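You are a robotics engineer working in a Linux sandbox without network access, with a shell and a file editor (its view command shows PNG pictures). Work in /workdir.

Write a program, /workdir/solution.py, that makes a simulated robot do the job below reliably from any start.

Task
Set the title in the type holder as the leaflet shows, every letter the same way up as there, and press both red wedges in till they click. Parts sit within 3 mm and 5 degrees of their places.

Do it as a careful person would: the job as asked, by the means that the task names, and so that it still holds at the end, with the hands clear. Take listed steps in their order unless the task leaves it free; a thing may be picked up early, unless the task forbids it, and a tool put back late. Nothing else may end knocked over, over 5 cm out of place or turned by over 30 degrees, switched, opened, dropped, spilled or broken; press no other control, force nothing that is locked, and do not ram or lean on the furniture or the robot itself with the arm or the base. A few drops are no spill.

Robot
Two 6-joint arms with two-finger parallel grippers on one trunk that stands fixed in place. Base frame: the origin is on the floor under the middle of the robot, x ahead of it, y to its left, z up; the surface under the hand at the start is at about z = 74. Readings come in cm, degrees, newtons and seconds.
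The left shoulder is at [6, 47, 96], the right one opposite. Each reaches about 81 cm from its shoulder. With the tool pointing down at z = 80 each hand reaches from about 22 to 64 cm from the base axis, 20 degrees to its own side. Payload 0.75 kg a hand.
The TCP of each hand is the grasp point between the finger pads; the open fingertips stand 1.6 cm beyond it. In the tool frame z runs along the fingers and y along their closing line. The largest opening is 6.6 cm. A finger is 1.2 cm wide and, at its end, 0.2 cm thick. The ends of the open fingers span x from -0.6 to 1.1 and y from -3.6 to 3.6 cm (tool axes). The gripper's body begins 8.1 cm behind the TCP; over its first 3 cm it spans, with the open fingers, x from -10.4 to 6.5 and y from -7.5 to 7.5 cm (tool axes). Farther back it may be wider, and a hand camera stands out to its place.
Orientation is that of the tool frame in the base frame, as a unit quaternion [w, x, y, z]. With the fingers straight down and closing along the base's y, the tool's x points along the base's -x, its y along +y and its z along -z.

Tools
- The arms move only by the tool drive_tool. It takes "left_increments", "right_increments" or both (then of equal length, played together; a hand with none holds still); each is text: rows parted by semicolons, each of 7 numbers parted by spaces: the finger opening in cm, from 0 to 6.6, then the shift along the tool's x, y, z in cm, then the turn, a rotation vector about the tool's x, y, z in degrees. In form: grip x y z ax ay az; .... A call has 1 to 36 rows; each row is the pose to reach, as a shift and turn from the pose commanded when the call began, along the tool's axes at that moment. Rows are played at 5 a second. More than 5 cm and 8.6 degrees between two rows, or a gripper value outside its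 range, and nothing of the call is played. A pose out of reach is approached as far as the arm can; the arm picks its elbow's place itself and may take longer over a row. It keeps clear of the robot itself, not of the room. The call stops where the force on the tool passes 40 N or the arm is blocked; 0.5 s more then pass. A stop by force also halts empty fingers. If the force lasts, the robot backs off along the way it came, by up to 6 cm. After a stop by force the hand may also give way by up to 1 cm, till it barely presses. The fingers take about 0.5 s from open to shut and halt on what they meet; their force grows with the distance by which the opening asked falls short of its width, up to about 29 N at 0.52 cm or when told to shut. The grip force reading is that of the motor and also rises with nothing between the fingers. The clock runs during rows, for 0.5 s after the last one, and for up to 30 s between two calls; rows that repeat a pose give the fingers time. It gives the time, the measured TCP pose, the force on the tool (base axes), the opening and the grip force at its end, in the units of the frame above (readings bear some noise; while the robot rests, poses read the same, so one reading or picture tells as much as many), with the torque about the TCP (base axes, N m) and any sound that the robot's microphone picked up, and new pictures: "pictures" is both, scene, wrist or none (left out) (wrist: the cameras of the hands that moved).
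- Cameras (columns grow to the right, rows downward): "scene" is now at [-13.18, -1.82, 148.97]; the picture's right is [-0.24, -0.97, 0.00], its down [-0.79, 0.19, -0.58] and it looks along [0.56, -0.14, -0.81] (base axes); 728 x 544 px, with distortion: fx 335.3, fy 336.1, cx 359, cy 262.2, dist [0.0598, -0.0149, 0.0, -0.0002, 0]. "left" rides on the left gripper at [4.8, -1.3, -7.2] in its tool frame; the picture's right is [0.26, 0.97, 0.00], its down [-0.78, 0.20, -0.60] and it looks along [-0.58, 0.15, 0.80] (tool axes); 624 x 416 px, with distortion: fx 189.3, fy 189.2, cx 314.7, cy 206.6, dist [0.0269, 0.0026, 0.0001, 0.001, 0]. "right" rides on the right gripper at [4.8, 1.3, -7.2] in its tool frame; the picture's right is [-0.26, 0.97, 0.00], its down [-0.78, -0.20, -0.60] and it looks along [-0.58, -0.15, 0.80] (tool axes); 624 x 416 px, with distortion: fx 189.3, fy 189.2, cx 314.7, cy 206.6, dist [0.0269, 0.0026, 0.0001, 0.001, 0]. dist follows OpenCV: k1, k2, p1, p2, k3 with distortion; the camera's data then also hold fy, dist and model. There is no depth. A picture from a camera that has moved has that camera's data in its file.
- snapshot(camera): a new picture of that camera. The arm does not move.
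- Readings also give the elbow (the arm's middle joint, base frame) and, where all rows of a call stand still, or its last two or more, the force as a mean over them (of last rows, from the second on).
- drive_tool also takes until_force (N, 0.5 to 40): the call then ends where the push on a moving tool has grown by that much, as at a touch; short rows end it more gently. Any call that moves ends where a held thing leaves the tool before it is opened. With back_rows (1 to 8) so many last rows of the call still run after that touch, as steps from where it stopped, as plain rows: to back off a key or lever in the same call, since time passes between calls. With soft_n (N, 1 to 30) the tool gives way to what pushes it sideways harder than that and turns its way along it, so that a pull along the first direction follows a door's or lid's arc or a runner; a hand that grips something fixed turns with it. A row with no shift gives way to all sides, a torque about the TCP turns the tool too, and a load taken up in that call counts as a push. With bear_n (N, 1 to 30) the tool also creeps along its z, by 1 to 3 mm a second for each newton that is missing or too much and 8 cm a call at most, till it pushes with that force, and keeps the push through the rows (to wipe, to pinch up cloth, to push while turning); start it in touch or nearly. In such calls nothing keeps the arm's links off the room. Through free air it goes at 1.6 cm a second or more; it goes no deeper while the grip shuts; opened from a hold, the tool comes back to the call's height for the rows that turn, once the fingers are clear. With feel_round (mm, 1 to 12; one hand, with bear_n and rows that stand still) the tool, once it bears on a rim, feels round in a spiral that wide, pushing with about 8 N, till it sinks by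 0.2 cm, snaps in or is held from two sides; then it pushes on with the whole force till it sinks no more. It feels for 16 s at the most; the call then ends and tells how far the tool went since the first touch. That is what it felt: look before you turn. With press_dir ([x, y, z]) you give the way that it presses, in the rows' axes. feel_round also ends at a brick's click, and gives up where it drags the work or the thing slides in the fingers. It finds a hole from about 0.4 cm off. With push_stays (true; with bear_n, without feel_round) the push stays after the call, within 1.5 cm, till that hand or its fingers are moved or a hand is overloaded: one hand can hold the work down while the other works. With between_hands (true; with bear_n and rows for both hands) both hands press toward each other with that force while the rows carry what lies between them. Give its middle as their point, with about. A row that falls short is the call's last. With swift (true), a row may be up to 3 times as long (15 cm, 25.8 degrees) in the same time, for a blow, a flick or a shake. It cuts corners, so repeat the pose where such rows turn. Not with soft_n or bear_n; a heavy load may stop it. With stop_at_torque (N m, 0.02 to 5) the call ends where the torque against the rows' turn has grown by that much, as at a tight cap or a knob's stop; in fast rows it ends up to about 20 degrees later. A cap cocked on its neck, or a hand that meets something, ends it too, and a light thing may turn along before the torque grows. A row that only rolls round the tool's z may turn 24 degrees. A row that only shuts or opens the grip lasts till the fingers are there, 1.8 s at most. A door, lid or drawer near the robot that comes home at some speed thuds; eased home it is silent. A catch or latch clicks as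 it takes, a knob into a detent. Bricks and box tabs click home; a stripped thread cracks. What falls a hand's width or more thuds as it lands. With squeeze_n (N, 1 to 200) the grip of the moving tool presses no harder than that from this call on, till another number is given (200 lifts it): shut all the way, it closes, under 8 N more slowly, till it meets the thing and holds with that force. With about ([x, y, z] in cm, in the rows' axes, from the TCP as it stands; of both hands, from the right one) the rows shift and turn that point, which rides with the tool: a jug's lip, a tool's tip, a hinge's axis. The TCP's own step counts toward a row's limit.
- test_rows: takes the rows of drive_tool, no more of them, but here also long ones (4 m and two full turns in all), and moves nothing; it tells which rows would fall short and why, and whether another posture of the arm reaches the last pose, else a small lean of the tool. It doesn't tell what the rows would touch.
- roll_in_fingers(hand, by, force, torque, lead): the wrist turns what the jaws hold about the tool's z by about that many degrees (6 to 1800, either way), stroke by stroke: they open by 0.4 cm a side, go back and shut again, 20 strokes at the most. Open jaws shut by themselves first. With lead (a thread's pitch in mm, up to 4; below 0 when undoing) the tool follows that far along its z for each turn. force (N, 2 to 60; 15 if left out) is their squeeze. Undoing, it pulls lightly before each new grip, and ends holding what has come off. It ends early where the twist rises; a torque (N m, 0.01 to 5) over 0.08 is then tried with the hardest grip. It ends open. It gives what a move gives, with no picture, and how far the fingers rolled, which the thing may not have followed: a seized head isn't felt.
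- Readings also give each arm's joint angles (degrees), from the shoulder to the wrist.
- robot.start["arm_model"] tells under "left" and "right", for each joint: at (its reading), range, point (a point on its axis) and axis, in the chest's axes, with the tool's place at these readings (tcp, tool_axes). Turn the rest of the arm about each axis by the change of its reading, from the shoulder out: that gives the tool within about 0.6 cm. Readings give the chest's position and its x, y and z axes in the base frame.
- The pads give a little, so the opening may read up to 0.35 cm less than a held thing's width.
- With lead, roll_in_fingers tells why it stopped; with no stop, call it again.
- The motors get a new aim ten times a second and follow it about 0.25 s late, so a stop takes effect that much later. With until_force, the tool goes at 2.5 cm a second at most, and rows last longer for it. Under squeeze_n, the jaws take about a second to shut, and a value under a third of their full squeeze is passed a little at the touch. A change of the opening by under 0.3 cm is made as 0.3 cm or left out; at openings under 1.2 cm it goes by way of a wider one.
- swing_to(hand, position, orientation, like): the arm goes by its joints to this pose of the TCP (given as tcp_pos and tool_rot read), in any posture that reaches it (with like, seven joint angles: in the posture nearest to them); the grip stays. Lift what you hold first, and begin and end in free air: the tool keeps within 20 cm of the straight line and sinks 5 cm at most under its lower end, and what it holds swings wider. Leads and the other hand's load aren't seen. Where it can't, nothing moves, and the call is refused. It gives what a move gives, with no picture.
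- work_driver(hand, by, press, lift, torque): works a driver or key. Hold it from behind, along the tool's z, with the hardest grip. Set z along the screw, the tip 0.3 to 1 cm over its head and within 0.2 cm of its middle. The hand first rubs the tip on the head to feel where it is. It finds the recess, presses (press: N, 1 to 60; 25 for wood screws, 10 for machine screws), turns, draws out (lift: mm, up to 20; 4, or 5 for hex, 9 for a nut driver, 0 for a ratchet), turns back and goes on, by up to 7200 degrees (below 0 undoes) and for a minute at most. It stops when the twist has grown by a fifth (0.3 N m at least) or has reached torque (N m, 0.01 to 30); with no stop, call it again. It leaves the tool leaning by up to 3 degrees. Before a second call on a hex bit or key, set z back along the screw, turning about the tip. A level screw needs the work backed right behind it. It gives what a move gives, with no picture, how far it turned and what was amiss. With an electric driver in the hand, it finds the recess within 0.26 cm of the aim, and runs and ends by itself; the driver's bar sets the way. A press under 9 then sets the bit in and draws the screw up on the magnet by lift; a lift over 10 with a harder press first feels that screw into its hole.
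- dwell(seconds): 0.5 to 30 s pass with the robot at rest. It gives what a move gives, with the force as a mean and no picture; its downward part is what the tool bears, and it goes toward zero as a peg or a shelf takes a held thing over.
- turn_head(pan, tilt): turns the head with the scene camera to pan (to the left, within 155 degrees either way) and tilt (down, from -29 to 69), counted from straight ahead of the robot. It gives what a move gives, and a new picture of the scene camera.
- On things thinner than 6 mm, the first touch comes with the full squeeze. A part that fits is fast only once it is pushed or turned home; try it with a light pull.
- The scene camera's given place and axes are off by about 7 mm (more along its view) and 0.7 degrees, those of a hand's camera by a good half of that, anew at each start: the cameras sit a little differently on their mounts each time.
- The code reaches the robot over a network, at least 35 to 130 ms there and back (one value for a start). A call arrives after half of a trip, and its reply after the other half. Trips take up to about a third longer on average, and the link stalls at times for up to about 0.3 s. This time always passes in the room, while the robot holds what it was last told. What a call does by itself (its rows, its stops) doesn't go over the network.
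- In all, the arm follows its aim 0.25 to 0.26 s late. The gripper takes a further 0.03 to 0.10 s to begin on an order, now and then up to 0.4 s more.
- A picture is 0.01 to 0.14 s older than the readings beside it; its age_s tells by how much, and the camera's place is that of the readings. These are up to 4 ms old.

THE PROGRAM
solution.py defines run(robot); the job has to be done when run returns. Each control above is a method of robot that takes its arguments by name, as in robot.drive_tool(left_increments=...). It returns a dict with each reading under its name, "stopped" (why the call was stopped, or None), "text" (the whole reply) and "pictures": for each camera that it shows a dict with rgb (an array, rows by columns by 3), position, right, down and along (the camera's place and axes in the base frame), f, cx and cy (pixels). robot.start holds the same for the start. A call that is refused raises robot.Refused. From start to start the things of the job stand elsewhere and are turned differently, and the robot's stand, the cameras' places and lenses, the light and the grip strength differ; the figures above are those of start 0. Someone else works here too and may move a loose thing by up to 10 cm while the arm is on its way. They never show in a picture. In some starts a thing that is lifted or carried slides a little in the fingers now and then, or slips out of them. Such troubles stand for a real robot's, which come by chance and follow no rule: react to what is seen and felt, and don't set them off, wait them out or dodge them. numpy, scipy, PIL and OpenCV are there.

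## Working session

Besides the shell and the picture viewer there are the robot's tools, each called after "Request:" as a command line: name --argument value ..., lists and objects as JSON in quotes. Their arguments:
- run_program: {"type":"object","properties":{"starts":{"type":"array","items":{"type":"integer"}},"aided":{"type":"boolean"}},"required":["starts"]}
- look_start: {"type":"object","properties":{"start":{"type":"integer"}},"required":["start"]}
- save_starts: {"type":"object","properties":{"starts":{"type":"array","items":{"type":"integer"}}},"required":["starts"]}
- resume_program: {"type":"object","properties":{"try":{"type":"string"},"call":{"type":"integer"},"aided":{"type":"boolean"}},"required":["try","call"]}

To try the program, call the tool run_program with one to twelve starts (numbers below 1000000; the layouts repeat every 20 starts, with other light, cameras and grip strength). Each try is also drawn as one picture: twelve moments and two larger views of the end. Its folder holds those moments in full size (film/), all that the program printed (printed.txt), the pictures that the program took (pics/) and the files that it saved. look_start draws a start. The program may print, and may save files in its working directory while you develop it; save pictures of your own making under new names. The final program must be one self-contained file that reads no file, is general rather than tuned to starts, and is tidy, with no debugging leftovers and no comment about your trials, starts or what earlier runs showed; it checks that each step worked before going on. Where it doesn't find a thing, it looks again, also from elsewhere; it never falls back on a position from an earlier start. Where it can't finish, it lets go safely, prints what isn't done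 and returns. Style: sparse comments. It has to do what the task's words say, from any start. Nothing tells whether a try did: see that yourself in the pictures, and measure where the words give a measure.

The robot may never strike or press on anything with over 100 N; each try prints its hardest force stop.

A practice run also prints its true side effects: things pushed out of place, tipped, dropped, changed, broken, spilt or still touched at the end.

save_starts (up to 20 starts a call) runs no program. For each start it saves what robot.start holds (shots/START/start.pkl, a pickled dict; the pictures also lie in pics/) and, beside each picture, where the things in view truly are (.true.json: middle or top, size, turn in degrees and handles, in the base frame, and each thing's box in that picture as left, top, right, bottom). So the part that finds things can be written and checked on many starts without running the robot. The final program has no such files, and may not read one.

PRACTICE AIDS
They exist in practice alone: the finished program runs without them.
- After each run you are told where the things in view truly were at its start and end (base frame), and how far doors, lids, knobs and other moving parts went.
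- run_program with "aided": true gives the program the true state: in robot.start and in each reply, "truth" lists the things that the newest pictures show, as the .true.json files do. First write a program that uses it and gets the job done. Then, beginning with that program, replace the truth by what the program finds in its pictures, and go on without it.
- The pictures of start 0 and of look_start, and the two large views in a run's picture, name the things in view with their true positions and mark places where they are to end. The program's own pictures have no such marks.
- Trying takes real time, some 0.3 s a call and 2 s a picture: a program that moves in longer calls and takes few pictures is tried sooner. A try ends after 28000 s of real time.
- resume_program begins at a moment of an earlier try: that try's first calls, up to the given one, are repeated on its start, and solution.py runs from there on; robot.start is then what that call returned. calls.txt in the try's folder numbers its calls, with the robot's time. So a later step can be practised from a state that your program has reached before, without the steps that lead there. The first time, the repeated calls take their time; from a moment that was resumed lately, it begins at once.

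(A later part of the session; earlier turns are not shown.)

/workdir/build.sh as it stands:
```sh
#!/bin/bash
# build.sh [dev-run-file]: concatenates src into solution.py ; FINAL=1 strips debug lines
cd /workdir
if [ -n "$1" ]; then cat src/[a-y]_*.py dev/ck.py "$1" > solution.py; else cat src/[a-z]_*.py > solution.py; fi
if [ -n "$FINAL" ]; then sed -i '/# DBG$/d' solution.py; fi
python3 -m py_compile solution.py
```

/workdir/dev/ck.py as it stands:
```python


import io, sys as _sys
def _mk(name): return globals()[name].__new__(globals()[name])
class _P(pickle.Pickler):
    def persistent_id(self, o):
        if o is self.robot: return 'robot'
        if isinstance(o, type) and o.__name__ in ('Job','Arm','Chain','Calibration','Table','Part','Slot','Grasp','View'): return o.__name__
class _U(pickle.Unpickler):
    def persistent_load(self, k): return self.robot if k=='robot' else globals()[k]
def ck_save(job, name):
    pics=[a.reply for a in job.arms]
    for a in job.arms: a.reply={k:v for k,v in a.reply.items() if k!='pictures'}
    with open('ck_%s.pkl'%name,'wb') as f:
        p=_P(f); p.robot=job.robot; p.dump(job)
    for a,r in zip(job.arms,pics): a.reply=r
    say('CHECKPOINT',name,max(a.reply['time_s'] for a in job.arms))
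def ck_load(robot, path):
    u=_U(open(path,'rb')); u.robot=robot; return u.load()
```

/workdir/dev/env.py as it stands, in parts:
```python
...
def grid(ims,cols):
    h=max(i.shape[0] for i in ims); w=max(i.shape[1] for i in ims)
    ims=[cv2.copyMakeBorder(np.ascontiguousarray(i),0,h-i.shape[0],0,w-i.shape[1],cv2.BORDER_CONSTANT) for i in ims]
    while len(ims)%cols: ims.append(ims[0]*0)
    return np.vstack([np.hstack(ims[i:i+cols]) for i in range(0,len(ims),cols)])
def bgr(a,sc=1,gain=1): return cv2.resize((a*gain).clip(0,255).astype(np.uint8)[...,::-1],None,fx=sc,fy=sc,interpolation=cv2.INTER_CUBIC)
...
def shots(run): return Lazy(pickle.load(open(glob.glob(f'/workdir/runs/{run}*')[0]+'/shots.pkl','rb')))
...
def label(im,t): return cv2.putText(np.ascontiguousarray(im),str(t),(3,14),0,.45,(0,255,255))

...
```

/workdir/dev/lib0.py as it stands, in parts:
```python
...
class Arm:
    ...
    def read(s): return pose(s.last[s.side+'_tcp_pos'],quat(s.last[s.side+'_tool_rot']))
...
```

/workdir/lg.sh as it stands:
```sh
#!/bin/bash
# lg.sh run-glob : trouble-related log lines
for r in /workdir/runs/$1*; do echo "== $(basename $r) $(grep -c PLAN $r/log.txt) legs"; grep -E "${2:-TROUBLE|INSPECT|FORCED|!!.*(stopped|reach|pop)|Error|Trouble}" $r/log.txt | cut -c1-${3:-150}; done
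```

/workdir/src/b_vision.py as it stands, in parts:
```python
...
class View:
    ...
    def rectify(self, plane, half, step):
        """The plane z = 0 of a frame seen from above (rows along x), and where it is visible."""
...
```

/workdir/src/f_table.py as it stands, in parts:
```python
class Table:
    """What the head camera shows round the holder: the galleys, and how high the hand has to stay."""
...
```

```bash
cd /workdir && sed -n 331,700p src/g_job.py; cat src/z_run.py; cat dev/t4.py dev/drop.py
```

```text
        tried.clear()
        if not follow(sorted(unlikely, key=lambda lead: norm(lead - near))):
            raise Trouble('no %s is left to be found' % kind)

    def recognise(self, part, view):
        """Finds a listed part again at about its place and lists it anew; None if it is not there."""
        self.loose.remove(part)
        seen = []
        if part.upright and not part.on_holder() and view.camera[2, 2] < -0.75:
            seen = [p for p in self.note_parts(view, part.middle, 5) if p in self.loose and p.apart(part.middle) < 2]
        if not seen:
            starts = [pose((x, y, 0)) @ part.pose for x in (-0.45, 0, 0.45) for y in (-0.45, 0, 0.45)]
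            seen = [refine([among(view, self.parts(), part.middle)], part.kind, starts, (0.6, 0.6, 0.15, 2, 2, 10))]
            say('  relocated', seen)  # DBG
            if seen[0].gain < (150 if seen[0].score > 0.4 else 400):
                return None
            seen[0].sure = part.sure and seen[0].score > 0.65
            self.loose += seen
        return seen[0] if seen[0].kind == part.kind and seen[0].sure >= part.sure else None

    # ------------------------------------------------------------ moving about

    def park(self):
        arm, self.active = self.active, None
        if arm:
            self.route(arm, hand_pose((-15, 30 * arm.sign, 17), 70 * arm.sign, 15), hold=0)

    def travel(self, arm, goal, **options):
        if self.active is not arm:
            self.park()
        self.active = arm
        self.route(arm, goal, **options)

    def room(self, arm, q):
        return min(self.table.headroom(arm.tool_at(q), self.parts()), arm.chain.leeway(q), 0.6)

    def route(self, arm, goal, **options):
        """Goes to a pose by a way that keeps above the things on the table."""
        for clearance in (8.3, 12):
            start, best = arm.tool(), None
            first = arm.line(lifted(start, clearance - start[2, 3]), speed=2) if start[2, 3] < clearance - 0.3 else []
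            q = first[-1] if first else arm.q
            for back, up in ((0, 0), (0, 3), (6, 2), (12, 4)):
                path = arm.sweep(q, goal)
                if back or up:
                    path = arm.sweep(q, pose((-back, 0, up)) @ arm.tool_at(path[len(path) // 2]))
                    path += arm.sweep(path[-1], goal)
                room = min(self.room(arm, p) for p in path) - sum(self.table.intrusion(arm.tool_at(p), 6.6) for p in path)
                if best is None or room > best[0] + 0.3:
                    best = room, path
                if room > 0.5:
                    break
            if arm.follow(first + best[1], **options):
                return
        raise Stopped(goal)

    def look_from(self, arm, T):
        self.travel(arm, T, grip=6.6, hold=2, picture=True)
        return arm.look()

    # ------------------------------------------------------------ handling

    def held(self):
        return Part(self.grasp.kind, self.active.tool() @ self.in_hand)

    def hand_for(self, T):
        return T @ inv(self.in_hand)

    def short_of(self, T):
        return (T - self.held().pose)[:3, 3]

    def approach(self, part, grasp):
        """Brings the open fingers over the part and looks again; returns it, or None if it is not there."""
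        arm, hover = grasp.arm, grasp.hover(part.pose)
        self.travel(arm, lifted(pose(hover) @ part.pose @ grasp.tool, 2), grip=grasp.opening, hold=0)
        for _ in range(3):
            arm.move(pose(hover) @ part.pose @ grasp.tool, speed=1.5, hold=2, picture=True)
            seen = self.recognise(part, arm.look())
            if seen is None:
                return None
            if part.kind in SYMMETRIC and (inv(part.pose) @ seen.pose)[0, 0] < 0:
                seen = self.loose[self.loose.index(seen)] = Part(seen.kind, seen.pose @ flat(0, 0, 0, 180), seen.score, seen.gain, seen.sure)
            shift, turn, part = seen.apart(part.middle), norm(untwist(inv(part.pose) @ seen.pose)[3:]), seen
            if turn > 15:
                return None
            if shift < 0.7 and turn < 5:
                break
        return part

    def pick(self, part, grasp):
        """Takes the part up; False if that did not work."""
        arm = grasp.arm
        arm.tag = 'pick ' + part.kind  # DBG
        part = self.approach(part, grasp)
        if part is None:
            return False
        hover, goal = grasp.hover(part.pose), part.pose @ grasp.tool
        up = hover / norm(hover)
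        arm.move(pose(hover - 1.5 * up) @ goal, speed=1)
        arm.creep((goal - arm.tool())[:3, 3] + 0.45 * up)
        for _ in range(4):
            if arm.creep((goal - arm.tool())[:3, 3] * [0.7, 0.7, 1]) or (arm.tool() - goal)[2, 3] < 0.15:
                break
        offset = (inv(arm.tool()) @ part.pose - inv(grasp.tool))[:3, 3] * [1, 0, 1]
        arm.fingers(0, rows=3)
        say('  gripped', arm.gap, (arm.tool() - goal)[:3, 3])  # DBG
        self.loose.remove(part)
        if abs(arm.gap + 0.04 - grasp.span) > (0.19 if part.sure else 0.7):
            arm.relax(grasp.opening)
            return False
        self.grasp, arm.load = grasp, arm.gap
        self.in_hand = self.as_taken = pose(offset) @ inv(grasp.tool)
        rise = CARRY - part.corners[:, 2].min()
        arm.move(lifted(arm.tool(), rise), speed=1.2, hold=2, picture=True, touching=True)
        self.check_hold(arm.look())
        return True

    def check_hold(self, view):
        """Measures how the part sits in the fingers."""
        part = Part(self.grasp.kind, view.tool @ self.as_taken)
        pivot = part.pose @ self.grasp.pivot

        def slid(shifts, turns):
            starts = [pivot @ pose((x, 0, 0), (0, turn, 0)) @ inv(pivot) @ part.pose for x in shifts for turn in turns]
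            return refine([view], part.kind, starts, (0.4, 0.06, 0.25, 0.7, 4, 1), pivot)

        seen = slid([0], [0])
        if seen.score < 0.65:
            seen, turned = slid([0, -0.4, 0.4], [0]), slid([0], [-30, -15, 15, 30])
            if turned.score > max(0.72, seen.score + 0.1):
                seen = turned
        say('  held', untwist(inv(part.pose) @ seen.pose), '%.2f' % seen.score)  # DBG
        if seen.score > 0.45:
            self.in_hand = inv(view.tool) @ seen.pose

    def touch_down(self, T):
        """Lowers the held part till it stands."""
        for _ in range(9):
            if self.active.creep(-np.clip(-self.short_of(T)[2], 0.35, 0.8) * UP):
                if self.short_of(T)[2] > -0.2 or self.active.force[2] > 5:
                    break
        say('  down at', -self.short_of(T))  # DBG

    def let_go(self, opening):
        arm, part = self.active, self.held()
        rise = part.corners[:, 2].max() + 2.2 - apply(arm.tool(), TIP)[2]
        self.grasp = None
        arm.relax(opening)
        arm.move(lifted(arm.tool(), rise), speed=1, hold=2, picture=True)
        return arm.look()

    def put_down(self, T):
        arm, grasp = self.active, self.grasp
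        arm.tag = 'put ' + grasp.kind  # DBG
        self.travel(arm, self.hand_for(lifted(T, CARRY)), hold=0)
        arm.move(self.hand_for(lifted(T, 1.4)), speed=1.5, hold=2, picture=True)
        self.check_hold(arm.look())
        self.touch_down(T)
        self.last_at = self.held().middle
        self.note_parts(self.let_go(grasp.opening), self.last_at, 5)

    def set_aside(self):
        """Puts whatever is held down on a free spot of the table."""
        part = self.held()
        planner = Planner(self, None, part)
        self.put_down(min(planner.stops(part.stance), key=lambda T: planner.cost(self.grasp, T) + effort(part.pose, T)))

    def enter_row(self, entry):
        """Lowers the held part between the walls of its row. False if it stays on top of them."""
        arm, rim = self.active, RIM - FLOOR
        arm.move(self.hand_for(lifted(entry, 2.8)), speed=1.2, hold=2, picture=True)
        view = arm.look()
        self.check_hold(view)
        holder = self.locate_holder(view, held=[self.held()])
        if holder is not None:
            entry = pose(apply(holder, entry[:3, 3]) - entry[:3, 3]) @ entry
        arm.move(self.hand_for(lifted(entry, rim + 0.9)), speed=0.7)
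        arm.creep(self.short_of(lifted(entry, rim + 0.35)))
        sway = 0.35
        for _ in range(9):
            blocked = arm.creep(np.maximum(self.short_of(entry), (-1, -1, -0.75)))
            if blocked and self.short_of(entry)[2] < -0.3:
                arm.wiggle(self.short_of(entry) * [1, 1, 0], np.array([sway, 0, 0]))
                sway += 0.2
            off = -self.short_of(entry)
            say('  enter', off, blocked, arm.force)  # DBG
            if off[2] < 0.3 or sway > 0.7:
                break
        return off[2] < 0.6 and abs(off[0]) < 0.25

    def close_up(self, slot):
        """Slides the held part along the row till it and those before it move no farther."""
        for _ in range(5):
            before = self.short_of(slot.pose)[1]
            self.active.creep(np.array([0, -0.5, 0]))
            if self.short_of(slot.pose)[1] < before + 0.2 and before > -0.25:
                break
        say('  in at', -self.short_of(slot.pose), self.active.force)  # DBG

    def press_home(self, entry):
        """Pushes the held wedge down, keeping it upright, till it clicks."""
        arm = self.active
        clicks, anchor = arm.clicks, arm.tool()[:3, 3] - [0, 0.05, 0]
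        for _ in range(16):
            astray = (anchor - arm.tool()[:3, 3]) * [1, 1, 0]
            if arm.clicks > clicks or norm(astray) > 0.5 or norm(arm.force) > 35:
                break
            arm.bear_down(2.5, 0.7 * astray)
            say('  press', -self.short_of(entry), arm.force)  # DBG

    def insert(self, slot, entry):
        arm, grasp = self.active, self.grasp
        arm.tag = 'insert ' + grasp.kind  # DBG
        self.travel(arm, self.hand_for(lifted(entry, CARRY - FLOOR)), hold=0)
        for aside in (0, 0, 0.2, -0.2):
            clicks = arm.clicks
            if self.enter_row(pose((aside, 0, 0)) @ entry):
                if slot.kind != 'wedge':
                    self.close_up(slot)
                    break
                if arm.clicks == clicks:
                    self.press_home(entry)
            if slot.kind == 'wedge' and arm.clicks > clicks:
                break
            arm.relax(0)
            arm.load = grasp.span
            arm.move(lifted(arm.tool(), 3.5), speed=1, touching=True)
        else:
            self.failed.append(entry @ grasp.tool)
            self.disturbed = True
            return
        part = Part(slot.kind, pose((0, -self.short_of(entry)[1], 0)) @ entry)
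        view = self.let_go(grasp.span + 0.7)
        slot.lookout, self.last_at = (arm, arm.tool()), part.middle
        if slot.kind != 'wedge':
            self.confirm(slot, part, view)
        elif arm.clicks > clicks:
            slot.part = part

    def confirm(self, slot, part, view):
        """Counts the part as set if it is seen to stand in its slot."""
        slot.part, self.last_at = None, part.middle
        view = among(self.align(view, [part]), self.parts(), part.middle)
        starts = [pose((0, y, 0)) @ part.pose for y in (0, -0.4, 0.4)]
        seen = refine([view], slot.kind, starts, (0.15, 0.5, 0.1, 1, 1, 1))
        say('  SET', seen, untwist(inv(slot.pose) @ seen.pose))  # DBG
        if seen.score < 0.45 or seen.gain < 450 or not slot.holds(seen):
            say('TROUBLE not confirmed')  # DBG
            seen = self.inspect(slot.kind, part.middle, [part.middle])
        if seen and slot.holds(seen):
            slot.part = Part(slot.kind, pose((0, seen.middle[1] - part.middle[1], 0)) @ part.pose)
        elif seen:
            self.loose.append(seen)

    def review(self):
        """Checks the open end of each row, where something may have been knocked over."""
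        self.disturbed = False
        for slot in reversed(self.slots):
            if slot.part and any(empty.before is slot for empty in self.empty_slots()):
                self.confirm(slot, slot.part, self.look_from(*slot.lookout))

    # ------------------------------------------------------------ the whole

    def empty_slots(self):
        return [slot for slot in self.slots if not slot.part]

    def next_leg(self):
        """What lies on the holder goes first, else a part for the next slot."""
        slots = {slot.kind: slot for slot in reversed(self.empty_slots())}
        wanted = self.empty_slots()[0].kind
        parts = [p for p in self.loose if p.on_holder()] or [p for p in self.loose if p.kind == wanted]
        cost, part, grasp, goal = min((Planner(self, slots[p.kind], p).leg() for p in parts), key=lambda leg: leg[0])
        say('PLAN', '%.1f' % cost, part, grasp, goal is not None and Part(part.kind, goal))  # DBG
        return part, grasp, goal

    def advance(self):
        """Brings one part a leg nearer to its slot."""
        part, grasp, goal = self.next_leg()
        self.last_at = part.middle
        self.disturbed |= part.on_holder()
        if grasp is None:
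            self.loose.remove(part)
        elif not self.pick(part, grasp):
            say('TROUBLE not picked')  # DBG
            self.failed.append(part.pose @ grasp.tool)
        elif Part(part.kind, goal).on_holder():
            self.insert(self.empty_slots()[0], goal)
        else:
            self.put_down(goal)

    def step(self):
        lost = [kind for kind in WIDTH if self.missing(kind) > 0]
        if self.grasp:
            self.set_aside()
        elif lost:
            self.search(lost[0], self.last_at)
        elif self.disturbed and not any(part.on_holder() for part in self.loose):
            self.review()
        else:
            self.advance()

    def work(self):
        best, steps = len(self.slots), 0
        while self.empty_slots():
            if len(self.empty_slots()) < best:
                best, steps, self.failed = len(self.empty_slots()), 0, []
            steps += 1
            if steps > 50:
                raise Trouble('too many tries have failed')
            try:
                self.step()
            except Dropped:
                fallen = self.held()
                self.last_at, self.grasp, self.active.load = fallen.middle, None, None
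                self.disturbed |= fallen.on_holder()
                say('TROUBLE dropped at', self.last_at, self.active.tag)  # DBG
            except Stopped as stop:
                say('TROUBLE stopped')  # DBG
                self.failed.append(stop.goal)

    def give_up(self):
        """Puts down what is held and takes the hand away."""
        for step in (lambda: self.grasp and self.set_aside(), self.park):
            try:
                step()
            except (Trouble, self.robot.Refused) as trouble:
                print('While letting go:', trouble)


def run(robot):
    job = Job(robot)
    try:
        job.prepare()
        job.work()
        job.park()
        print('The title is set and both wedges have clicked.')
    except (Trouble, robot.Refused) as trouble:
        say(traceback.format_exc())  # DBG
        job.give_up()
        print('Stopped: %s. Not set: %s.' % (trouble, ', '.join(slot.kind for slot in job.empty_slots()) or 'nothing'))
    except Exception as e: say(traceback.format_exc()); print('crash', e)  # DBG
    pickle.dump(SHOTS, open('shots.pkl', 'wb'))  # DBG
# offline planning over layouts
exec(open('dev/env.py').read())
import json
def say(*a): pass
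ims=[]
for st in map(int,sys.argv[1:]):
    class R: start=pickle.load(open(f'shots/{st}/start.pkl','rb'))
    job=Job(R); v=View(R.start['pictures']['scene'])
    sc,T=seek_holder(v,flat(50,-4,74,0),5,range(-4,5,2)); T=fit([v],HOLDER,T,spread(.5,.5,.1,.5,.5,2),levels=(1,))[0]
    v.camera=inv(flat(*T[:2,3],74,yaw_of(T)))@v.camera; job.calibration.origin=flat(50.5,-4,74,0); t0=time.time(); job.table=Table(v)
    for t in json.load(open(f'shots/{st}/pics/000_scene.true.json'))['things']:
        if any(w in t['name'] for w in('letter','spacer','wedge')): job.loose.append(Part(kind_of(t),inv(job.calibration.origin)@flat(*t['centre'][:2],74.8,t['yaw']+90),.9,1000,True))
    job.table.floor=np.minimum(job.table.floor,np.where((job.table.y<-32)|(job.table.x>16),99,4.9))
    line='%d: '%st; t0=time.time()
    for slot in job.slots:
        for n in range(4):
            cs=[Planner(job,slot,p).leg() for p in job.loose if p.kind==slot.kind]
            if not cs: line+='none '; break
            c,part,grasp,goal=min(cs,key=lambda l:l[0])
            if grasp is None: line+='FAIL[%s] '%slot.kind; break
            line+='%s%s%d%s'%(' '+slot.kind[0] if n==0 else '>',grasp.name[0],grasp.lean,'(%.0f)'%c if c>6 else ''); job.loose.remove(part)
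            q=Part(part.kind,goal,.9,1000,True)
            if q.on_holder(): break
            job.loose.append(q)
        slot.part=Part(slot.kind,slot.pose)
    print(line,'%.0fs'%(time.time()-t0))


# test harness: lets go of the part at random moments
_rng=np.random.default_rng(); _P=dict(lift=LIFT,carry=CARRY_P,tilt=TILT); _count={}
_pick,_travel=Job.pick,Job.travel
def _release(job):
    arm=job.active; _count[job.grasp.kind]=_count.get(job.grasp.kind,0)+1
    arm.fingers(job.grasp.span+1.2,rows=2); arm.fingers(0,rows=3)
def _chance(job,what):
    k=job.grasp.kind
    return _count.get(k,0)<MAXN and _rng.random()<_P[what]*WEIGHT.get(k,1)
def _tilt(job):
    if _rng.random()<_P['tilt']:
        a=job.active; T=a.tool(); p=job.held().pose@job.grasp.pivot
        G=lifted(p@pose(turn=(0,-_rng.uniform(15,60),0))@inv(p)@T,.7)
        if a.strain(G)<9: a.move(G)
def pick(job,part,grasp):
    ok=_pick(job,part,grasp)
    if ok and _chance(job,'lift'): say('FORCED lift'); _tilt(job); _release(job)
    return ok
def travel(job,arm,goal,**o):
    if job.grasp and _chance(job,'carry'):
        s=_rng.choice([_rng.uniform(.3,1),_rng.uniform(.85,1),1]); say('FORCED carry %.2f'%s)
        path=arm.sweep(arm.q,goal); arm.follow(path[:max(1,int(round(s*len(path))))]); _tilt(job); _release(job)
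    return _travel(job,arm,goal,**o)
Job.pick,Job.travel=pick,travel
```

```bash
cd /workdir && cat dev/env.py && ls runs && ls runs/018_start19 && df -h . | tail -1
```

```text
import sys,glob
sys.path.insert(0,'/workdir/dev')
for _f in sorted(glob.glob('/workdir/src/[a-y]_*.py')): exec(compile(open(_f).read(),_f,'exec'))
def say(*a): print(*a)
def grid(ims,cols):
    h=max(i.shape[0] for i in ims); w=max(i.shape[1] for i in ims)
    ims=[cv2.copyMakeBorder(np.ascontiguousarray(i),0,h-i.shape[0],0,w-i.shape[1],cv2.BORDER_CONSTANT) for i in ims]
    while len(ims)%cols: ims.append(ims[0]*0)
    return np.vstack([np.hstack(ims[i:i+cols]) for i in range(0,len(ims),cols)])
def bgr(a,sc=1,gain=1): return cv2.resize((a*gain).clip(0,255).astype(np.uint8)[...,::-1],None,fx=sc,fy=sc,interpolation=cv2.INTER_CUBIC)
class Lazy:
    def __init__(s,raw): s.raw=raw; s.tags=[r['tag'] for r in raw]; s.c={}
    def __len__(s): return len(s.raw)
    def __getitem__(self,i):
        if isinstance(i,slice): return [self[j] for j in range(len(self))[i][:8]]
        if i in self.c: return self.c[i]
        s=self.raw[i]; v=View(s['reply']['pictures'][s['side']],s.get('gains',1)); v.__dict__.update(s); v.whole=v.free.copy()
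        if s['side']!='scene':
            v.gap=s['reply'][s['side']+'_finger_gap']
            v=v.without([apply(v.tool,p) for p in both_fingers([FINGER[0],np.vstack([FINGER[0][4:],FINGER[1],FINGER_ROOT])],v.gap)])
        self.c[i]=v
        if len(self.c)>12: del self.c[next(iter(self.c))]
        return v
def shots(run): return Lazy(pickle.load(open(glob.glob(f'/workdir/runs/{run}*')[0]+'/shots.pkl','rb')))
def inspections(S):
    T=S.tags; i=0
    while i<len(T):
        if T[i][:7]=='circle ':
            j=i
            while j<len(T) and T[j]==T[i] and np.all(S.raw[j]['spot']==S.raw[i]['spot']): j+=1
            yield T[i][7:],i,j; i=j
        else: i+=1
def overlay(view,faces,T,img,sc,col=(0,255,0),off=(0,0)):
    X=inv(view.camera)@T; eye=inv(X)[:3,3]
    for P,n,key in faces:
        if (eye-P[0])@n<=0: continue
        C=in_front(apply(X,P))
        if len(C)>2: cv2.polylines(img,[np.round(((view.project(C)-off+.5)*sc-.5)*16).astype(np.int32)],True,col,1,cv2.LINE_AA,4)
    return img
def around(view,T,r,sc,gain=1):
    u,v=view.project(apply(inv(view.camera)@T,[[0,0,0]]))[0].round().astype(int)
    im=cv2.copyMakeBorder(view.img,400,400,400,400,0)[v+400-r:v+400+r,u+400-r:u+400+r]
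    return bgr(im,sc,gain),(u-r,v-r)
def label(im,t): return cv2.putText(np.ascontiguousarray(im),str(t),(3,14),0,.45,(0,255,255))

def kind_of(t): return 'wedge' if 'wedge' in t['name'] else 'spacer' if 'spacer' in t['name'] else {v:k for k,v in WIDTH.items()}[t['size'][0]]
def truth(v): return [t for t in v.reply.get('truth',[]) if any(w in t['name'] for w in('letter','spacer','wedge'))]
def things(v): return [(kind_of(t),flat(t['centre'][0]-50.5,t['centre'][1]+4,t['centre'][2]-74-t['size'][2]/2,t['yaw']+90)) for t in truth(v)]
RUNS=['008','009','010_start3','012_start1','012_start4','012_start5','012_start6','012_start7']
002_start0
003_start0
003_start5
004_start0
004_start12
004_start3
004_start5
004_start8
004_start9
005_start0
006_start0
007_start0
008_start0
009_start0
010_start1
010_start3
011_start3
012_start1
012_start2
012_start4
012_start5
012_start6
012_start7
013_start7
014_start13
014_start4
014_start6
015_start0
015_start10
015_start11
016_start14
016_start15
017_start16
017_start17
017_start18
018_start1
018_start19
018_start2
018_start8
calls.txt
film
film.png
log.txt
pics
printed.txt
shots.pkl
solution.py
/dev/vda        252G  5.3G   76G   7% /
```

```bash
cd /workdir && cat > dev/t8.py <<'E'
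# Table layers from real-run scene shots
exec(open('dev/env.py').read())
ims=[]
for run in sys.argv[1:]:
    S=shots(run); i=S.tags.index('scene'); v=S[i]; t=Table(v)
    img,seen=v.rectify(np.eye(4),t.HALF,t.STEP)
    im=bgr(img,2); f=cv2.resize(np.uint8(t.off_foreign<1.5),None,fx=2,fy=2,interpolation=0)>0
    im[f]=im[f]*.6+np.array([0,0,100])
    ims.append(label(im[::-1,::-1],run)); del S
cv2.imwrite('/tmp/a.png',grid(ims,2))
E
OMP_NUM_THREADS=1 python3 dev/t8.py 018_start19 017_start18 018_start2 018_start8
```

```text
galley 0.79 [ 4.68 20.62] -6
galley 0.78 [ -3.29 -17.82] 14
galley 0.83 [ -1.78 -21.3 ] 6
galley 0.79 [-1.23 20.97] 2
galley 0.82 [ -2.   -18.47] -30
galley 0.78 [ 4.07 23.05] -30
galley 0.79 [-2.07 20.25] -22
galley 0.79 [ -7.55 -18.69] 22
```

View /tmp/a.png

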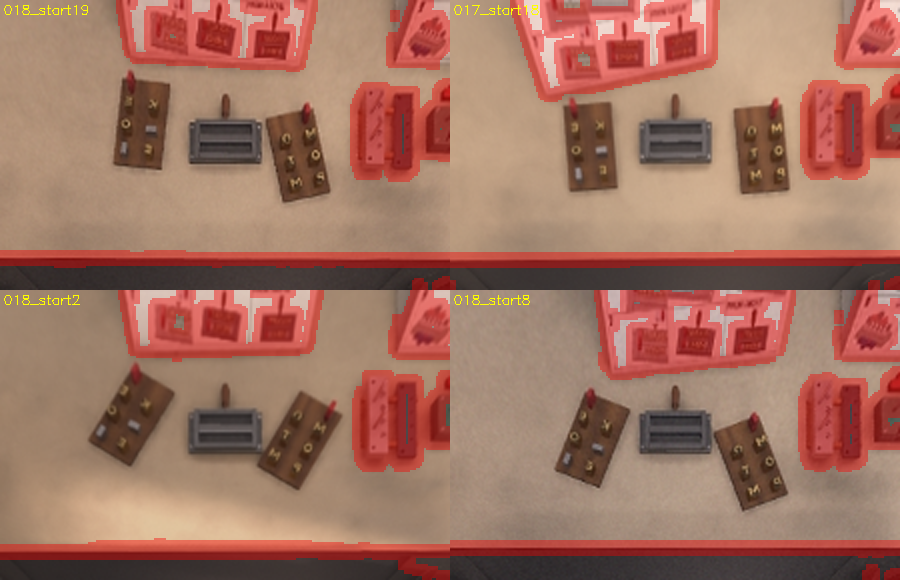

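```bash
cd /workdir && cp -r src src_v4 && ./build.sh
```

```text
(no output)
```

Request:
run_program --starts '[22,24,26,29,38,39]' --aided true

```text
start 22: the program ran to its end; ended at 921 s after 432 calls; force stops 0; side effects: none; picture: runs/019_start22/film.png
truly, at the start (base frame, cm): brass letter middle [40.3, -20.7, 76.0], turned -120.0 degrees; brass letter middle [53.9, 22.9, 76.0], turned -118.0 degrees; brass letter middle [52.5, -20.9, 76.0], turned -32.0 degrees; brass letter middle [55.3, 14.9, 76.0], turned -127.0 degrees; brass letter middle [46.2, 20.5, 76.0], turned -122.0 degrees; brass letter middle [47.9, -18.2, 76.0], turned -117.0 degrees; type spacer middle [50.7, 17.7, 75.7], turned 152.0 degrees; brass letter middle [43.3, -15.5, 76.0], turned -118.0 degrees; brass letter middle [58.5, 20.0, 76.0], turned -122.0 degrees; brass letter middle [49.5, -26.1, 76.0], turned -115.0 degrees; brass letter middle [44.8, -23.4, 76.0], turned -28.0 degrees; type spacer middle [49.3, 25.6, 75.7], turned -122.0 degrees; locking wedge middle [63.0, 17.3, 76.4], turned -126.0 degrees; locking wedge middle [54.0, -28.8, 76.4], turned -120.0 degrees; type galley middle [48.7, -22.1, 74.4], turned -120.0 degrees; guide block middle [53.0, -40.2, 78.3], turned 0.0 degrees
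truly, at the end (base frame, cm): brass letter middle [52.7, -9.5, 76.1], turned -90.0 degrees; brass letter middle [48.3, -1.6, 76.1], turned -90.0 degrees; brass letter middle [52.7, -5.5, 76.1], turned -90.0 degrees; brass letter middle [52.7, -3.5, 76.1], turned -90.0 degrees; brass letter middle [52.7, -1.8, 76.1], turned -90.0 degrees; brass letter middle [52.7, -0.1, 76.1], turned -90.0 degrees; type spacer middle [48.3, 0.1, 75.8], turned 90.0 degrees; brass letter middle [48.3, -7.9, 76.1], turned -90.0 degrees; brass letter middle [48.3, -5.9, 76.1], turned -90.0 degrees; brass letter middle [48.3, -3.9, 76.1], turned -90.0 degrees; brass letter middle [52.7, -7.6, 76.1], turned -90.0 degrees; type spacer middle [48.3, -9.7, 75.8], turned -90.0 degrees; locking wedge middle [48.3, 1.7, 76.6], turned -90.0 degrees; locking wedge middle [52.7, 1.7, 76.6], turned -90.0 degrees; guide block middle [53.0, -40.2, 78.3], turned 0.0 degrees; type galley middle [48.7, -22.1, 74.4], turned -120.0 degrees
The title is set and both wedges have clicked.

start 24: the program ran to its end; ended at 731 s after 374 calls; force stops 0; side effects: none; picture: runs/019_start24/film.png
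truly, at the start (base frame, cm): brass letter middle [32.7, -21.0, 76.0], turned -118.0 degrees; brass letter middle [50.6, 18.2, 76.0], turned -78.0 degrees; brass letter middle [45.0, -20.7, 76.0], turned -30.0 degrees; brass letter middle [56.7, 13.0, 76.0], turned -87.0 degrees; brass letter middle [46.1, 11.6, 76.0], turned -82.0 degrees; brass letter middle [40.2, -18.2, 76.0], turned -115.0 degrees; type spacer middle [51.4, 12.3, 75.7], turned -168.0 degrees; brass letter middle [35.6, -15.7, 76.0], turned -116.0 degrees; brass letter middle [55.9, 18.9, 76.0], turned -82.0 degrees; brass letter middle [42.2, -26.0, 76.0], turned -113.0 degrees; brass letter middle [37.4, -23.5, 76.0], turned -26.0 degrees; type spacer middle [45.3, 17.5, 75.7], turned -82.0 degrees; locking wedge middle [61.2, 19.7, 76.4], turned -86.0 degrees; locking wedge middle [46.9, -28.5, 76.4], turned -118.0 degrees; type galley middle [41.2, -22.1, 74.4], turned -118.0 degrees; guide block middle [53.0, -40.2, 78.3], turned 0.0 degrees
truly, at the end (base frame, cm): brass letter middle [52.7, -9.5, 76.1], turned -90.0 degrees; brass letter middle [48.3, -1.6, 76.1], turned -90.0 degrees; brass letter middle [52.7, -5.5, 76.1], turned -90.0 degrees; brass letter middle [52.7, -3.5, 76.1], turned -90.0 degrees; brass letter middle [48.3, -5.9, 76.1], turned -90.0 degrees; brass letter middle [52.7, -0.1, 76.1], turned -90.0 degrees; type spacer middle [48.3, 0.1, 75.8], turned 89.0 degrees; brass letter middle [48.3, -3.9, 76.1], turned -90.0 degrees; brass letter middle [52.7, -1.8, 76.1], turned -90.0 degrees; brass letter middle [48.3, -7.9, 76.1], turned -90.0 degrees; brass letter middle [52.7, -7.6, 76.1], turned -90.0 degrees; type spacer middle [48.3, -9.7, 75.8], turned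 -90.0 degrees; locking wedge middle [52.7, 1.7, 76.6], turned -90.0 degrees; locking wedge middle [48.3, 1.7, 76.6], turned 90.0 degrees; type galley middle [41.2, -22.1, 74.4], turned -118.0 degrees; guide block middle [53.0, -40.2, 78.3], turned 0.0 degrees
The title is set and both wedges have clicked.

start 26: the program ran to its end; ended at 772 s after 391 calls; force stops 0; side effects: none; picture: runs/019_start26/film.png
truly, at the start (base frame, cm): brass letter middle [47.7, -27.2, 76.0], turned -74.0 degrees; brass letter middle [46.8, 15.8, 76.0], turned -93.0 degrees; brass letter middle [56.4, -18.5, 76.0], turned 14.0 degrees; brass letter middle [51.4, 9.2, 76.0], turned -102.0 degrees; brass letter middle [40.8, 10.5, 76.0], turned -97.0 degrees; brass letter middle [51.2, -20.0, 76.0], turned -71.0 degrees; type spacer middle [46.1, 9.8, 75.7], turned 177.0 degrees; brass letter middle [46.1, -21.4, 76.0], turned -72.0 degrees; brass letter middle [52.1, 15.1, 76.0], turned -97.0 degrees; brass letter middle [58.0, -24.3, 76.0], turned -69.0 degrees; brass letter middle [52.8, -25.8, 76.0], turned 18.0 degrees; type spacer middle [41.5, 16.4, 75.7], turned -97.0 degrees; locking wedge middle [57.4, 14.5, 76.4], turned -101.0 degrees; locking wedge middle [63.1, -22.9, 76.4], turned -74.0 degrees; type galley middle [49.1, 12.5, 74.4], turned -97.0 degrees; type galley middle [54.6, -22.1, 74.4], turned -74.0 degrees
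truly, at the end (base frame, cm): brass letter middle [52.7, -9.5, 76.1], turned -90.0 degrees; brass letter middle [48.3, -1.6, 76.1], turned -90.0 degrees; brass letter middle [52.7, -5.5, 76.1], turned -90.0 degrees; brass letter middle [52.7, -3.5, 76.1], turned -90.0 degrees; brass letter middle [52.7, -1.8, 76.1], turned -90.0 degrees; brass letter middle [52.7, -0.1, 76.1], turned -90.0 degrees; type spacer middle [48.3, 0.1, 75.8], turned 90.0 degrees; brass letter middle [48.3, -7.9, 76.1], turned -90.0 degrees; brass letter middle [48.3, -5.9, 76.1], turned -90.0 degrees; brass letter middle [48.3, -3.9, 76.1], turned -90.0 degrees; brass letter middle [52.7, -7.6, 76.1], turned -90.0 degrees; type spacer middle [48.3, -9.7, 75.8], turned -90.0 degrees; locking wedge middle [52.7, 1.7, 76.6], turned -91.0 degrees; locking wedge middle [48.3, 1.7, 76.6], turned -90.0 degrees; guide block middle [53.0, -40.2, 78.3], turned 0.0 degrees; type galley middle [49.1, 12.5, 74.4], turned -97.0 degrees
The title is set and both wedges have clicked.

start 29: the program ran to its end; ended at 768 s after 382 calls; force stops 0; side effects: none; picture: runs/019_start29/film.png
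truly, at the start (base frame, cm): brass letter middle [47.8, -30.3, 76.0], turned -63.0 degrees; brass letter middle [37.6, 17.0, 76.0], turned -59.0 degrees; brass letter middle [54.5, -20.0, 76.0], turned 25.0 degrees; brass letter middle [45.2, 14.1, 76.0], turned -68.0 degrees; brass letter middle [35.6, 9.3, 76.0], turned -63.0 degrees; brass letter middle [49.7, -22.5, 76.0], turned -60.0 degrees; type spacer middle [40.3, 11.7, 75.7], turned -149.0 degrees; brass letter middle [45.0, -24.9, 76.0], turned -61.0 degrees; brass letter middle [42.4, 19.5, 76.0], turned -63.0 degrees; brass letter middle [57.3, -25.3, 76.0], turned -58.0 degrees; brass letter middle [52.5, -27.8, 76.0], turned 29.0 degrees; type spacer middle [32.9, 14.6, 75.7], turned -63.0 degrees; locking wedge middle [47.2, 21.9, 76.4], turned -67.0 degrees; locking wedge middle [62.0, -22.9, 76.4], turned -63.0 degrees; type galley middle [41.4, 15.6, 74.4], turned -63.0 degrees; type galley middle [53.5, -23.9, 74.4], turned -63.0 degrees
truly, at the end (base frame, cm): brass letter middle [52.7, -9.5, 76.1], turned -90.0 degrees; brass letter middle [48.3, -1.6, 76.1], turned -90.0 degrees; brass letter middle [52.7, -5.5, 76.1], turned -90.0 degrees; brass letter middle [52.7, -3.5, 76.1], turned -90.0 degrees; brass letter middle [52.7, -1.8, 76.1], turned -90.0 degrees; brass letter middle [52.7, -0.1, 76.1], turned -91.0 degrees; type spacer middle [48.3, -9.7, 75.8], turned -90.0 degrees; brass letter middle [48.3, -7.9, 76.1], turned -90.0 degrees; brass letter middle [48.3, -5.9, 76.1], turned -90.0 degrees; brass letter middle [48.3, -3.9, 76.1], turned -90.0 degrees; brass letter middle [52.7, -7.6, 76.1], turned -90.0 degrees; type spacer middle [48.3, 0.1, 75.8], turned 90.0 degrees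; locking wedge middle [52.7, 1.7, 76.6], turned -89.0 degrees; locking wedge middle [48.3, 1.7, 76.6], turned -90.0 degrees; type galley middle [41.4, 15.6, 74.4], turned -63.0 degrees; guide block middle [53.0, -40.2, 78.3], turned 0.0 degrees
The title is set and both wedges have clicked.

start 38: the program ran to its end; ended at 754 s after 381 calls; force stops 0; side effects: none; picture: runs/019_start38/film.png
truly, at the start (base frame, cm): brass letter middle [41.0, -29.2, 76.0], turned -85.0 degrees; brass letter middle [46.8, 20.0, 76.0], turned -82.0 degrees; brass letter middle [51.1, -22.3, 76.0], turned 3.0 degrees; brass letter middle [52.6, 14.4, 76.0], turned -91.0 degrees; brass letter middle [41.9, 13.7, 76.0], turned -86.0 degrees; brass letter middle [45.7, -22.7, 76.0], turned -82.0 degrees; type spacer middle [47.2, 14.0, 75.7], turned -172.0 degrees; brass letter middle [40.5, -23.2, 76.0], turned -83.0 degrees; brass letter middle [52.2, 20.4, 76.0], turned -86.0 degrees; brass letter middle [51.6, -28.3, 76.0], turned -80.0 degrees; brass letter middle [46.3, -28.7, 76.0], turned 7.0 degrees; type spacer middle [41.5, 19.7, 75.7], turned -86.0 degrees; locking wedge middle [57.5, 20.7, 76.4], turned -90.0 degrees; locking wedge middle [56.9, -27.8, 76.4], turned -85.0 degrees; type galley middle [49.7, 17.2, 74.4], turned -86.0 degrees; type galley middle [48.7, -25.5, 74.4], turned -85.0 degrees
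truly, at the end (base frame, cm): brass letter middle [52.7, -9.5, 76.1], turned -90.0 degrees; brass letter middle [48.3, -1.6, 76.1], turned -90.0 degrees; brass letter middle [52.7, -5.5, 76.1], turned -90.0 degrees; brass letter middle [52.7, -3.5, 76.1], turned -90.0 degrees; brass letter middle [52.7, -1.8, 76.1], turned -90.0 degrees; brass letter middle [52.7, 0.0, 76.1], turned -90.0 degrees; type spacer middle [48.3, 0.1, 75.8], turned 90.0 degrees; brass letter middle [48.3, -7.9, 76.1], turned -90.0 degrees; brass letter middle [48.3, -5.9, 76.1], turned -90.0 degrees; brass letter middle [48.3, -3.9, 76.1], turned -90.0 degrees; brass letter middle [52.7, -7.6, 76.1], turned -90.0 degrees; type spacer middle [48.3, -9.7, 75.8], turned -90.0 degrees; locking wedge middle [52.7, 1.7, 76.6], turned -90.0 degrees; locking wedge middle [48.3, 1.7, 76.6], turned -90.0 degrees; type galley middle [48.7, -25.5, 74.4], turned -85.0 degrees; type galley middle [49.7, 17.2, 74.4], turned -86.0 degrees
The title is set and both wedges have clicked.

start 39: the program ran to its end; ended at 862 s after 417 calls; force stops 0; side effects: none; picture: runs/019_start39/film.png
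truly, at the start (base frame, cm): brass letter middle [40.4, -26.8, 76.0], turned -78.0 degrees; brass letter middle [52.8, 20.0, 76.0], turned -92.0 degrees; brass letter middle [49.5, -18.6, 76.0], turned 10.0 degrees; brass letter middle [57.5, 13.5, 76.0], turned -101.0 degrees; brass letter middle [46.9, 14.7, 76.0], turned -96.0 degrees; brass letter middle [44.2, -19.8, 76.0], turned -75.0 degrees; type spacer middle [52.2, 14.1, 75.7], turned 178.0 degrees; brass letter middle [39.1, -20.9, 76.0], turned -76.0 degrees; brass letter middle [58.2, 19.4, 76.0], turned -96.0 degrees; brass letter middle [50.8, -24.5, 76.0], turned -73.0 degrees; brass letter middle [45.5, -25.7, 76.0], turned 14.0 degrees; type spacer middle [47.6, 20.6, 75.7], turned -96.0 degrees; locking wedge middle [63.5, 18.9, 76.4], turned -100.0 degrees; locking wedge middle [56.0, -23.4, 76.4], turned -78.0 degrees; type galley middle [47.5, -22.1, 74.4], turned -78.0 degrees; type galley middle [55.2, 16.8, 74.4], turned -96.0 degrees
truly, at the end (base frame, cm): brass letter middle [52.7, -9.5, 76.1], turned -90.0 degrees; brass letter middle [48.3, -1.6, 76.1], turned -90.0 degrees; brass letter middle [52.7, -5.5, 76.1], turned -90.0 degrees; brass letter middle [52.7, -3.5, 76.1], turned -90.0 degrees; brass letter middle [52.7, -1.8, 76.1], turned -90.0 degrees; brass letter middle [52.7, -0.1, 76.1], turned -90.0 degrees; type spacer middle [48.3, -9.7, 75.8], turned -90.0 degrees; brass letter middle [48.3, -7.9, 76.1], turned -90.0 degrees; brass letter middle [48.3, -5.9, 76.1], turned -90.0 degrees; brass letter middle [48.3, -3.9, 76.1], turned -90.0 degrees; brass letter middle [52.7, -7.6, 76.1], turned -90.0 degrees; type spacer middle [48.3, 0.1, 75.8], turned -90.0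 degrees; locking wedge middle [48.3, 1.7, 76.6], turned -90.0 degrees; locking wedge middle [52.7, 1.7, 76.6], turned -90.0 degrees; type galley middle [47.5, -22.1, 74.4], turned -78.0 degrees; guide block middle [53.0, -40.2, 78.3], turned 0.0 degrees
The title is set and both wedges have clicked.
```

```bash
cd /workdir && ./lg.sh 019 && cp solution.py sol_019.py
```

```text
== 019_start22 22 legs
TROUBLE not picked
== 019_start24 18 legs
TROUBLE not picked
== 019_start26 21 legs
TROUBLE not picked
TROUBLE not picked
== 019_start29 19 legs
== 019_start38 18 legs
== 019_start39 21 legs
TROUBLE not picked
```

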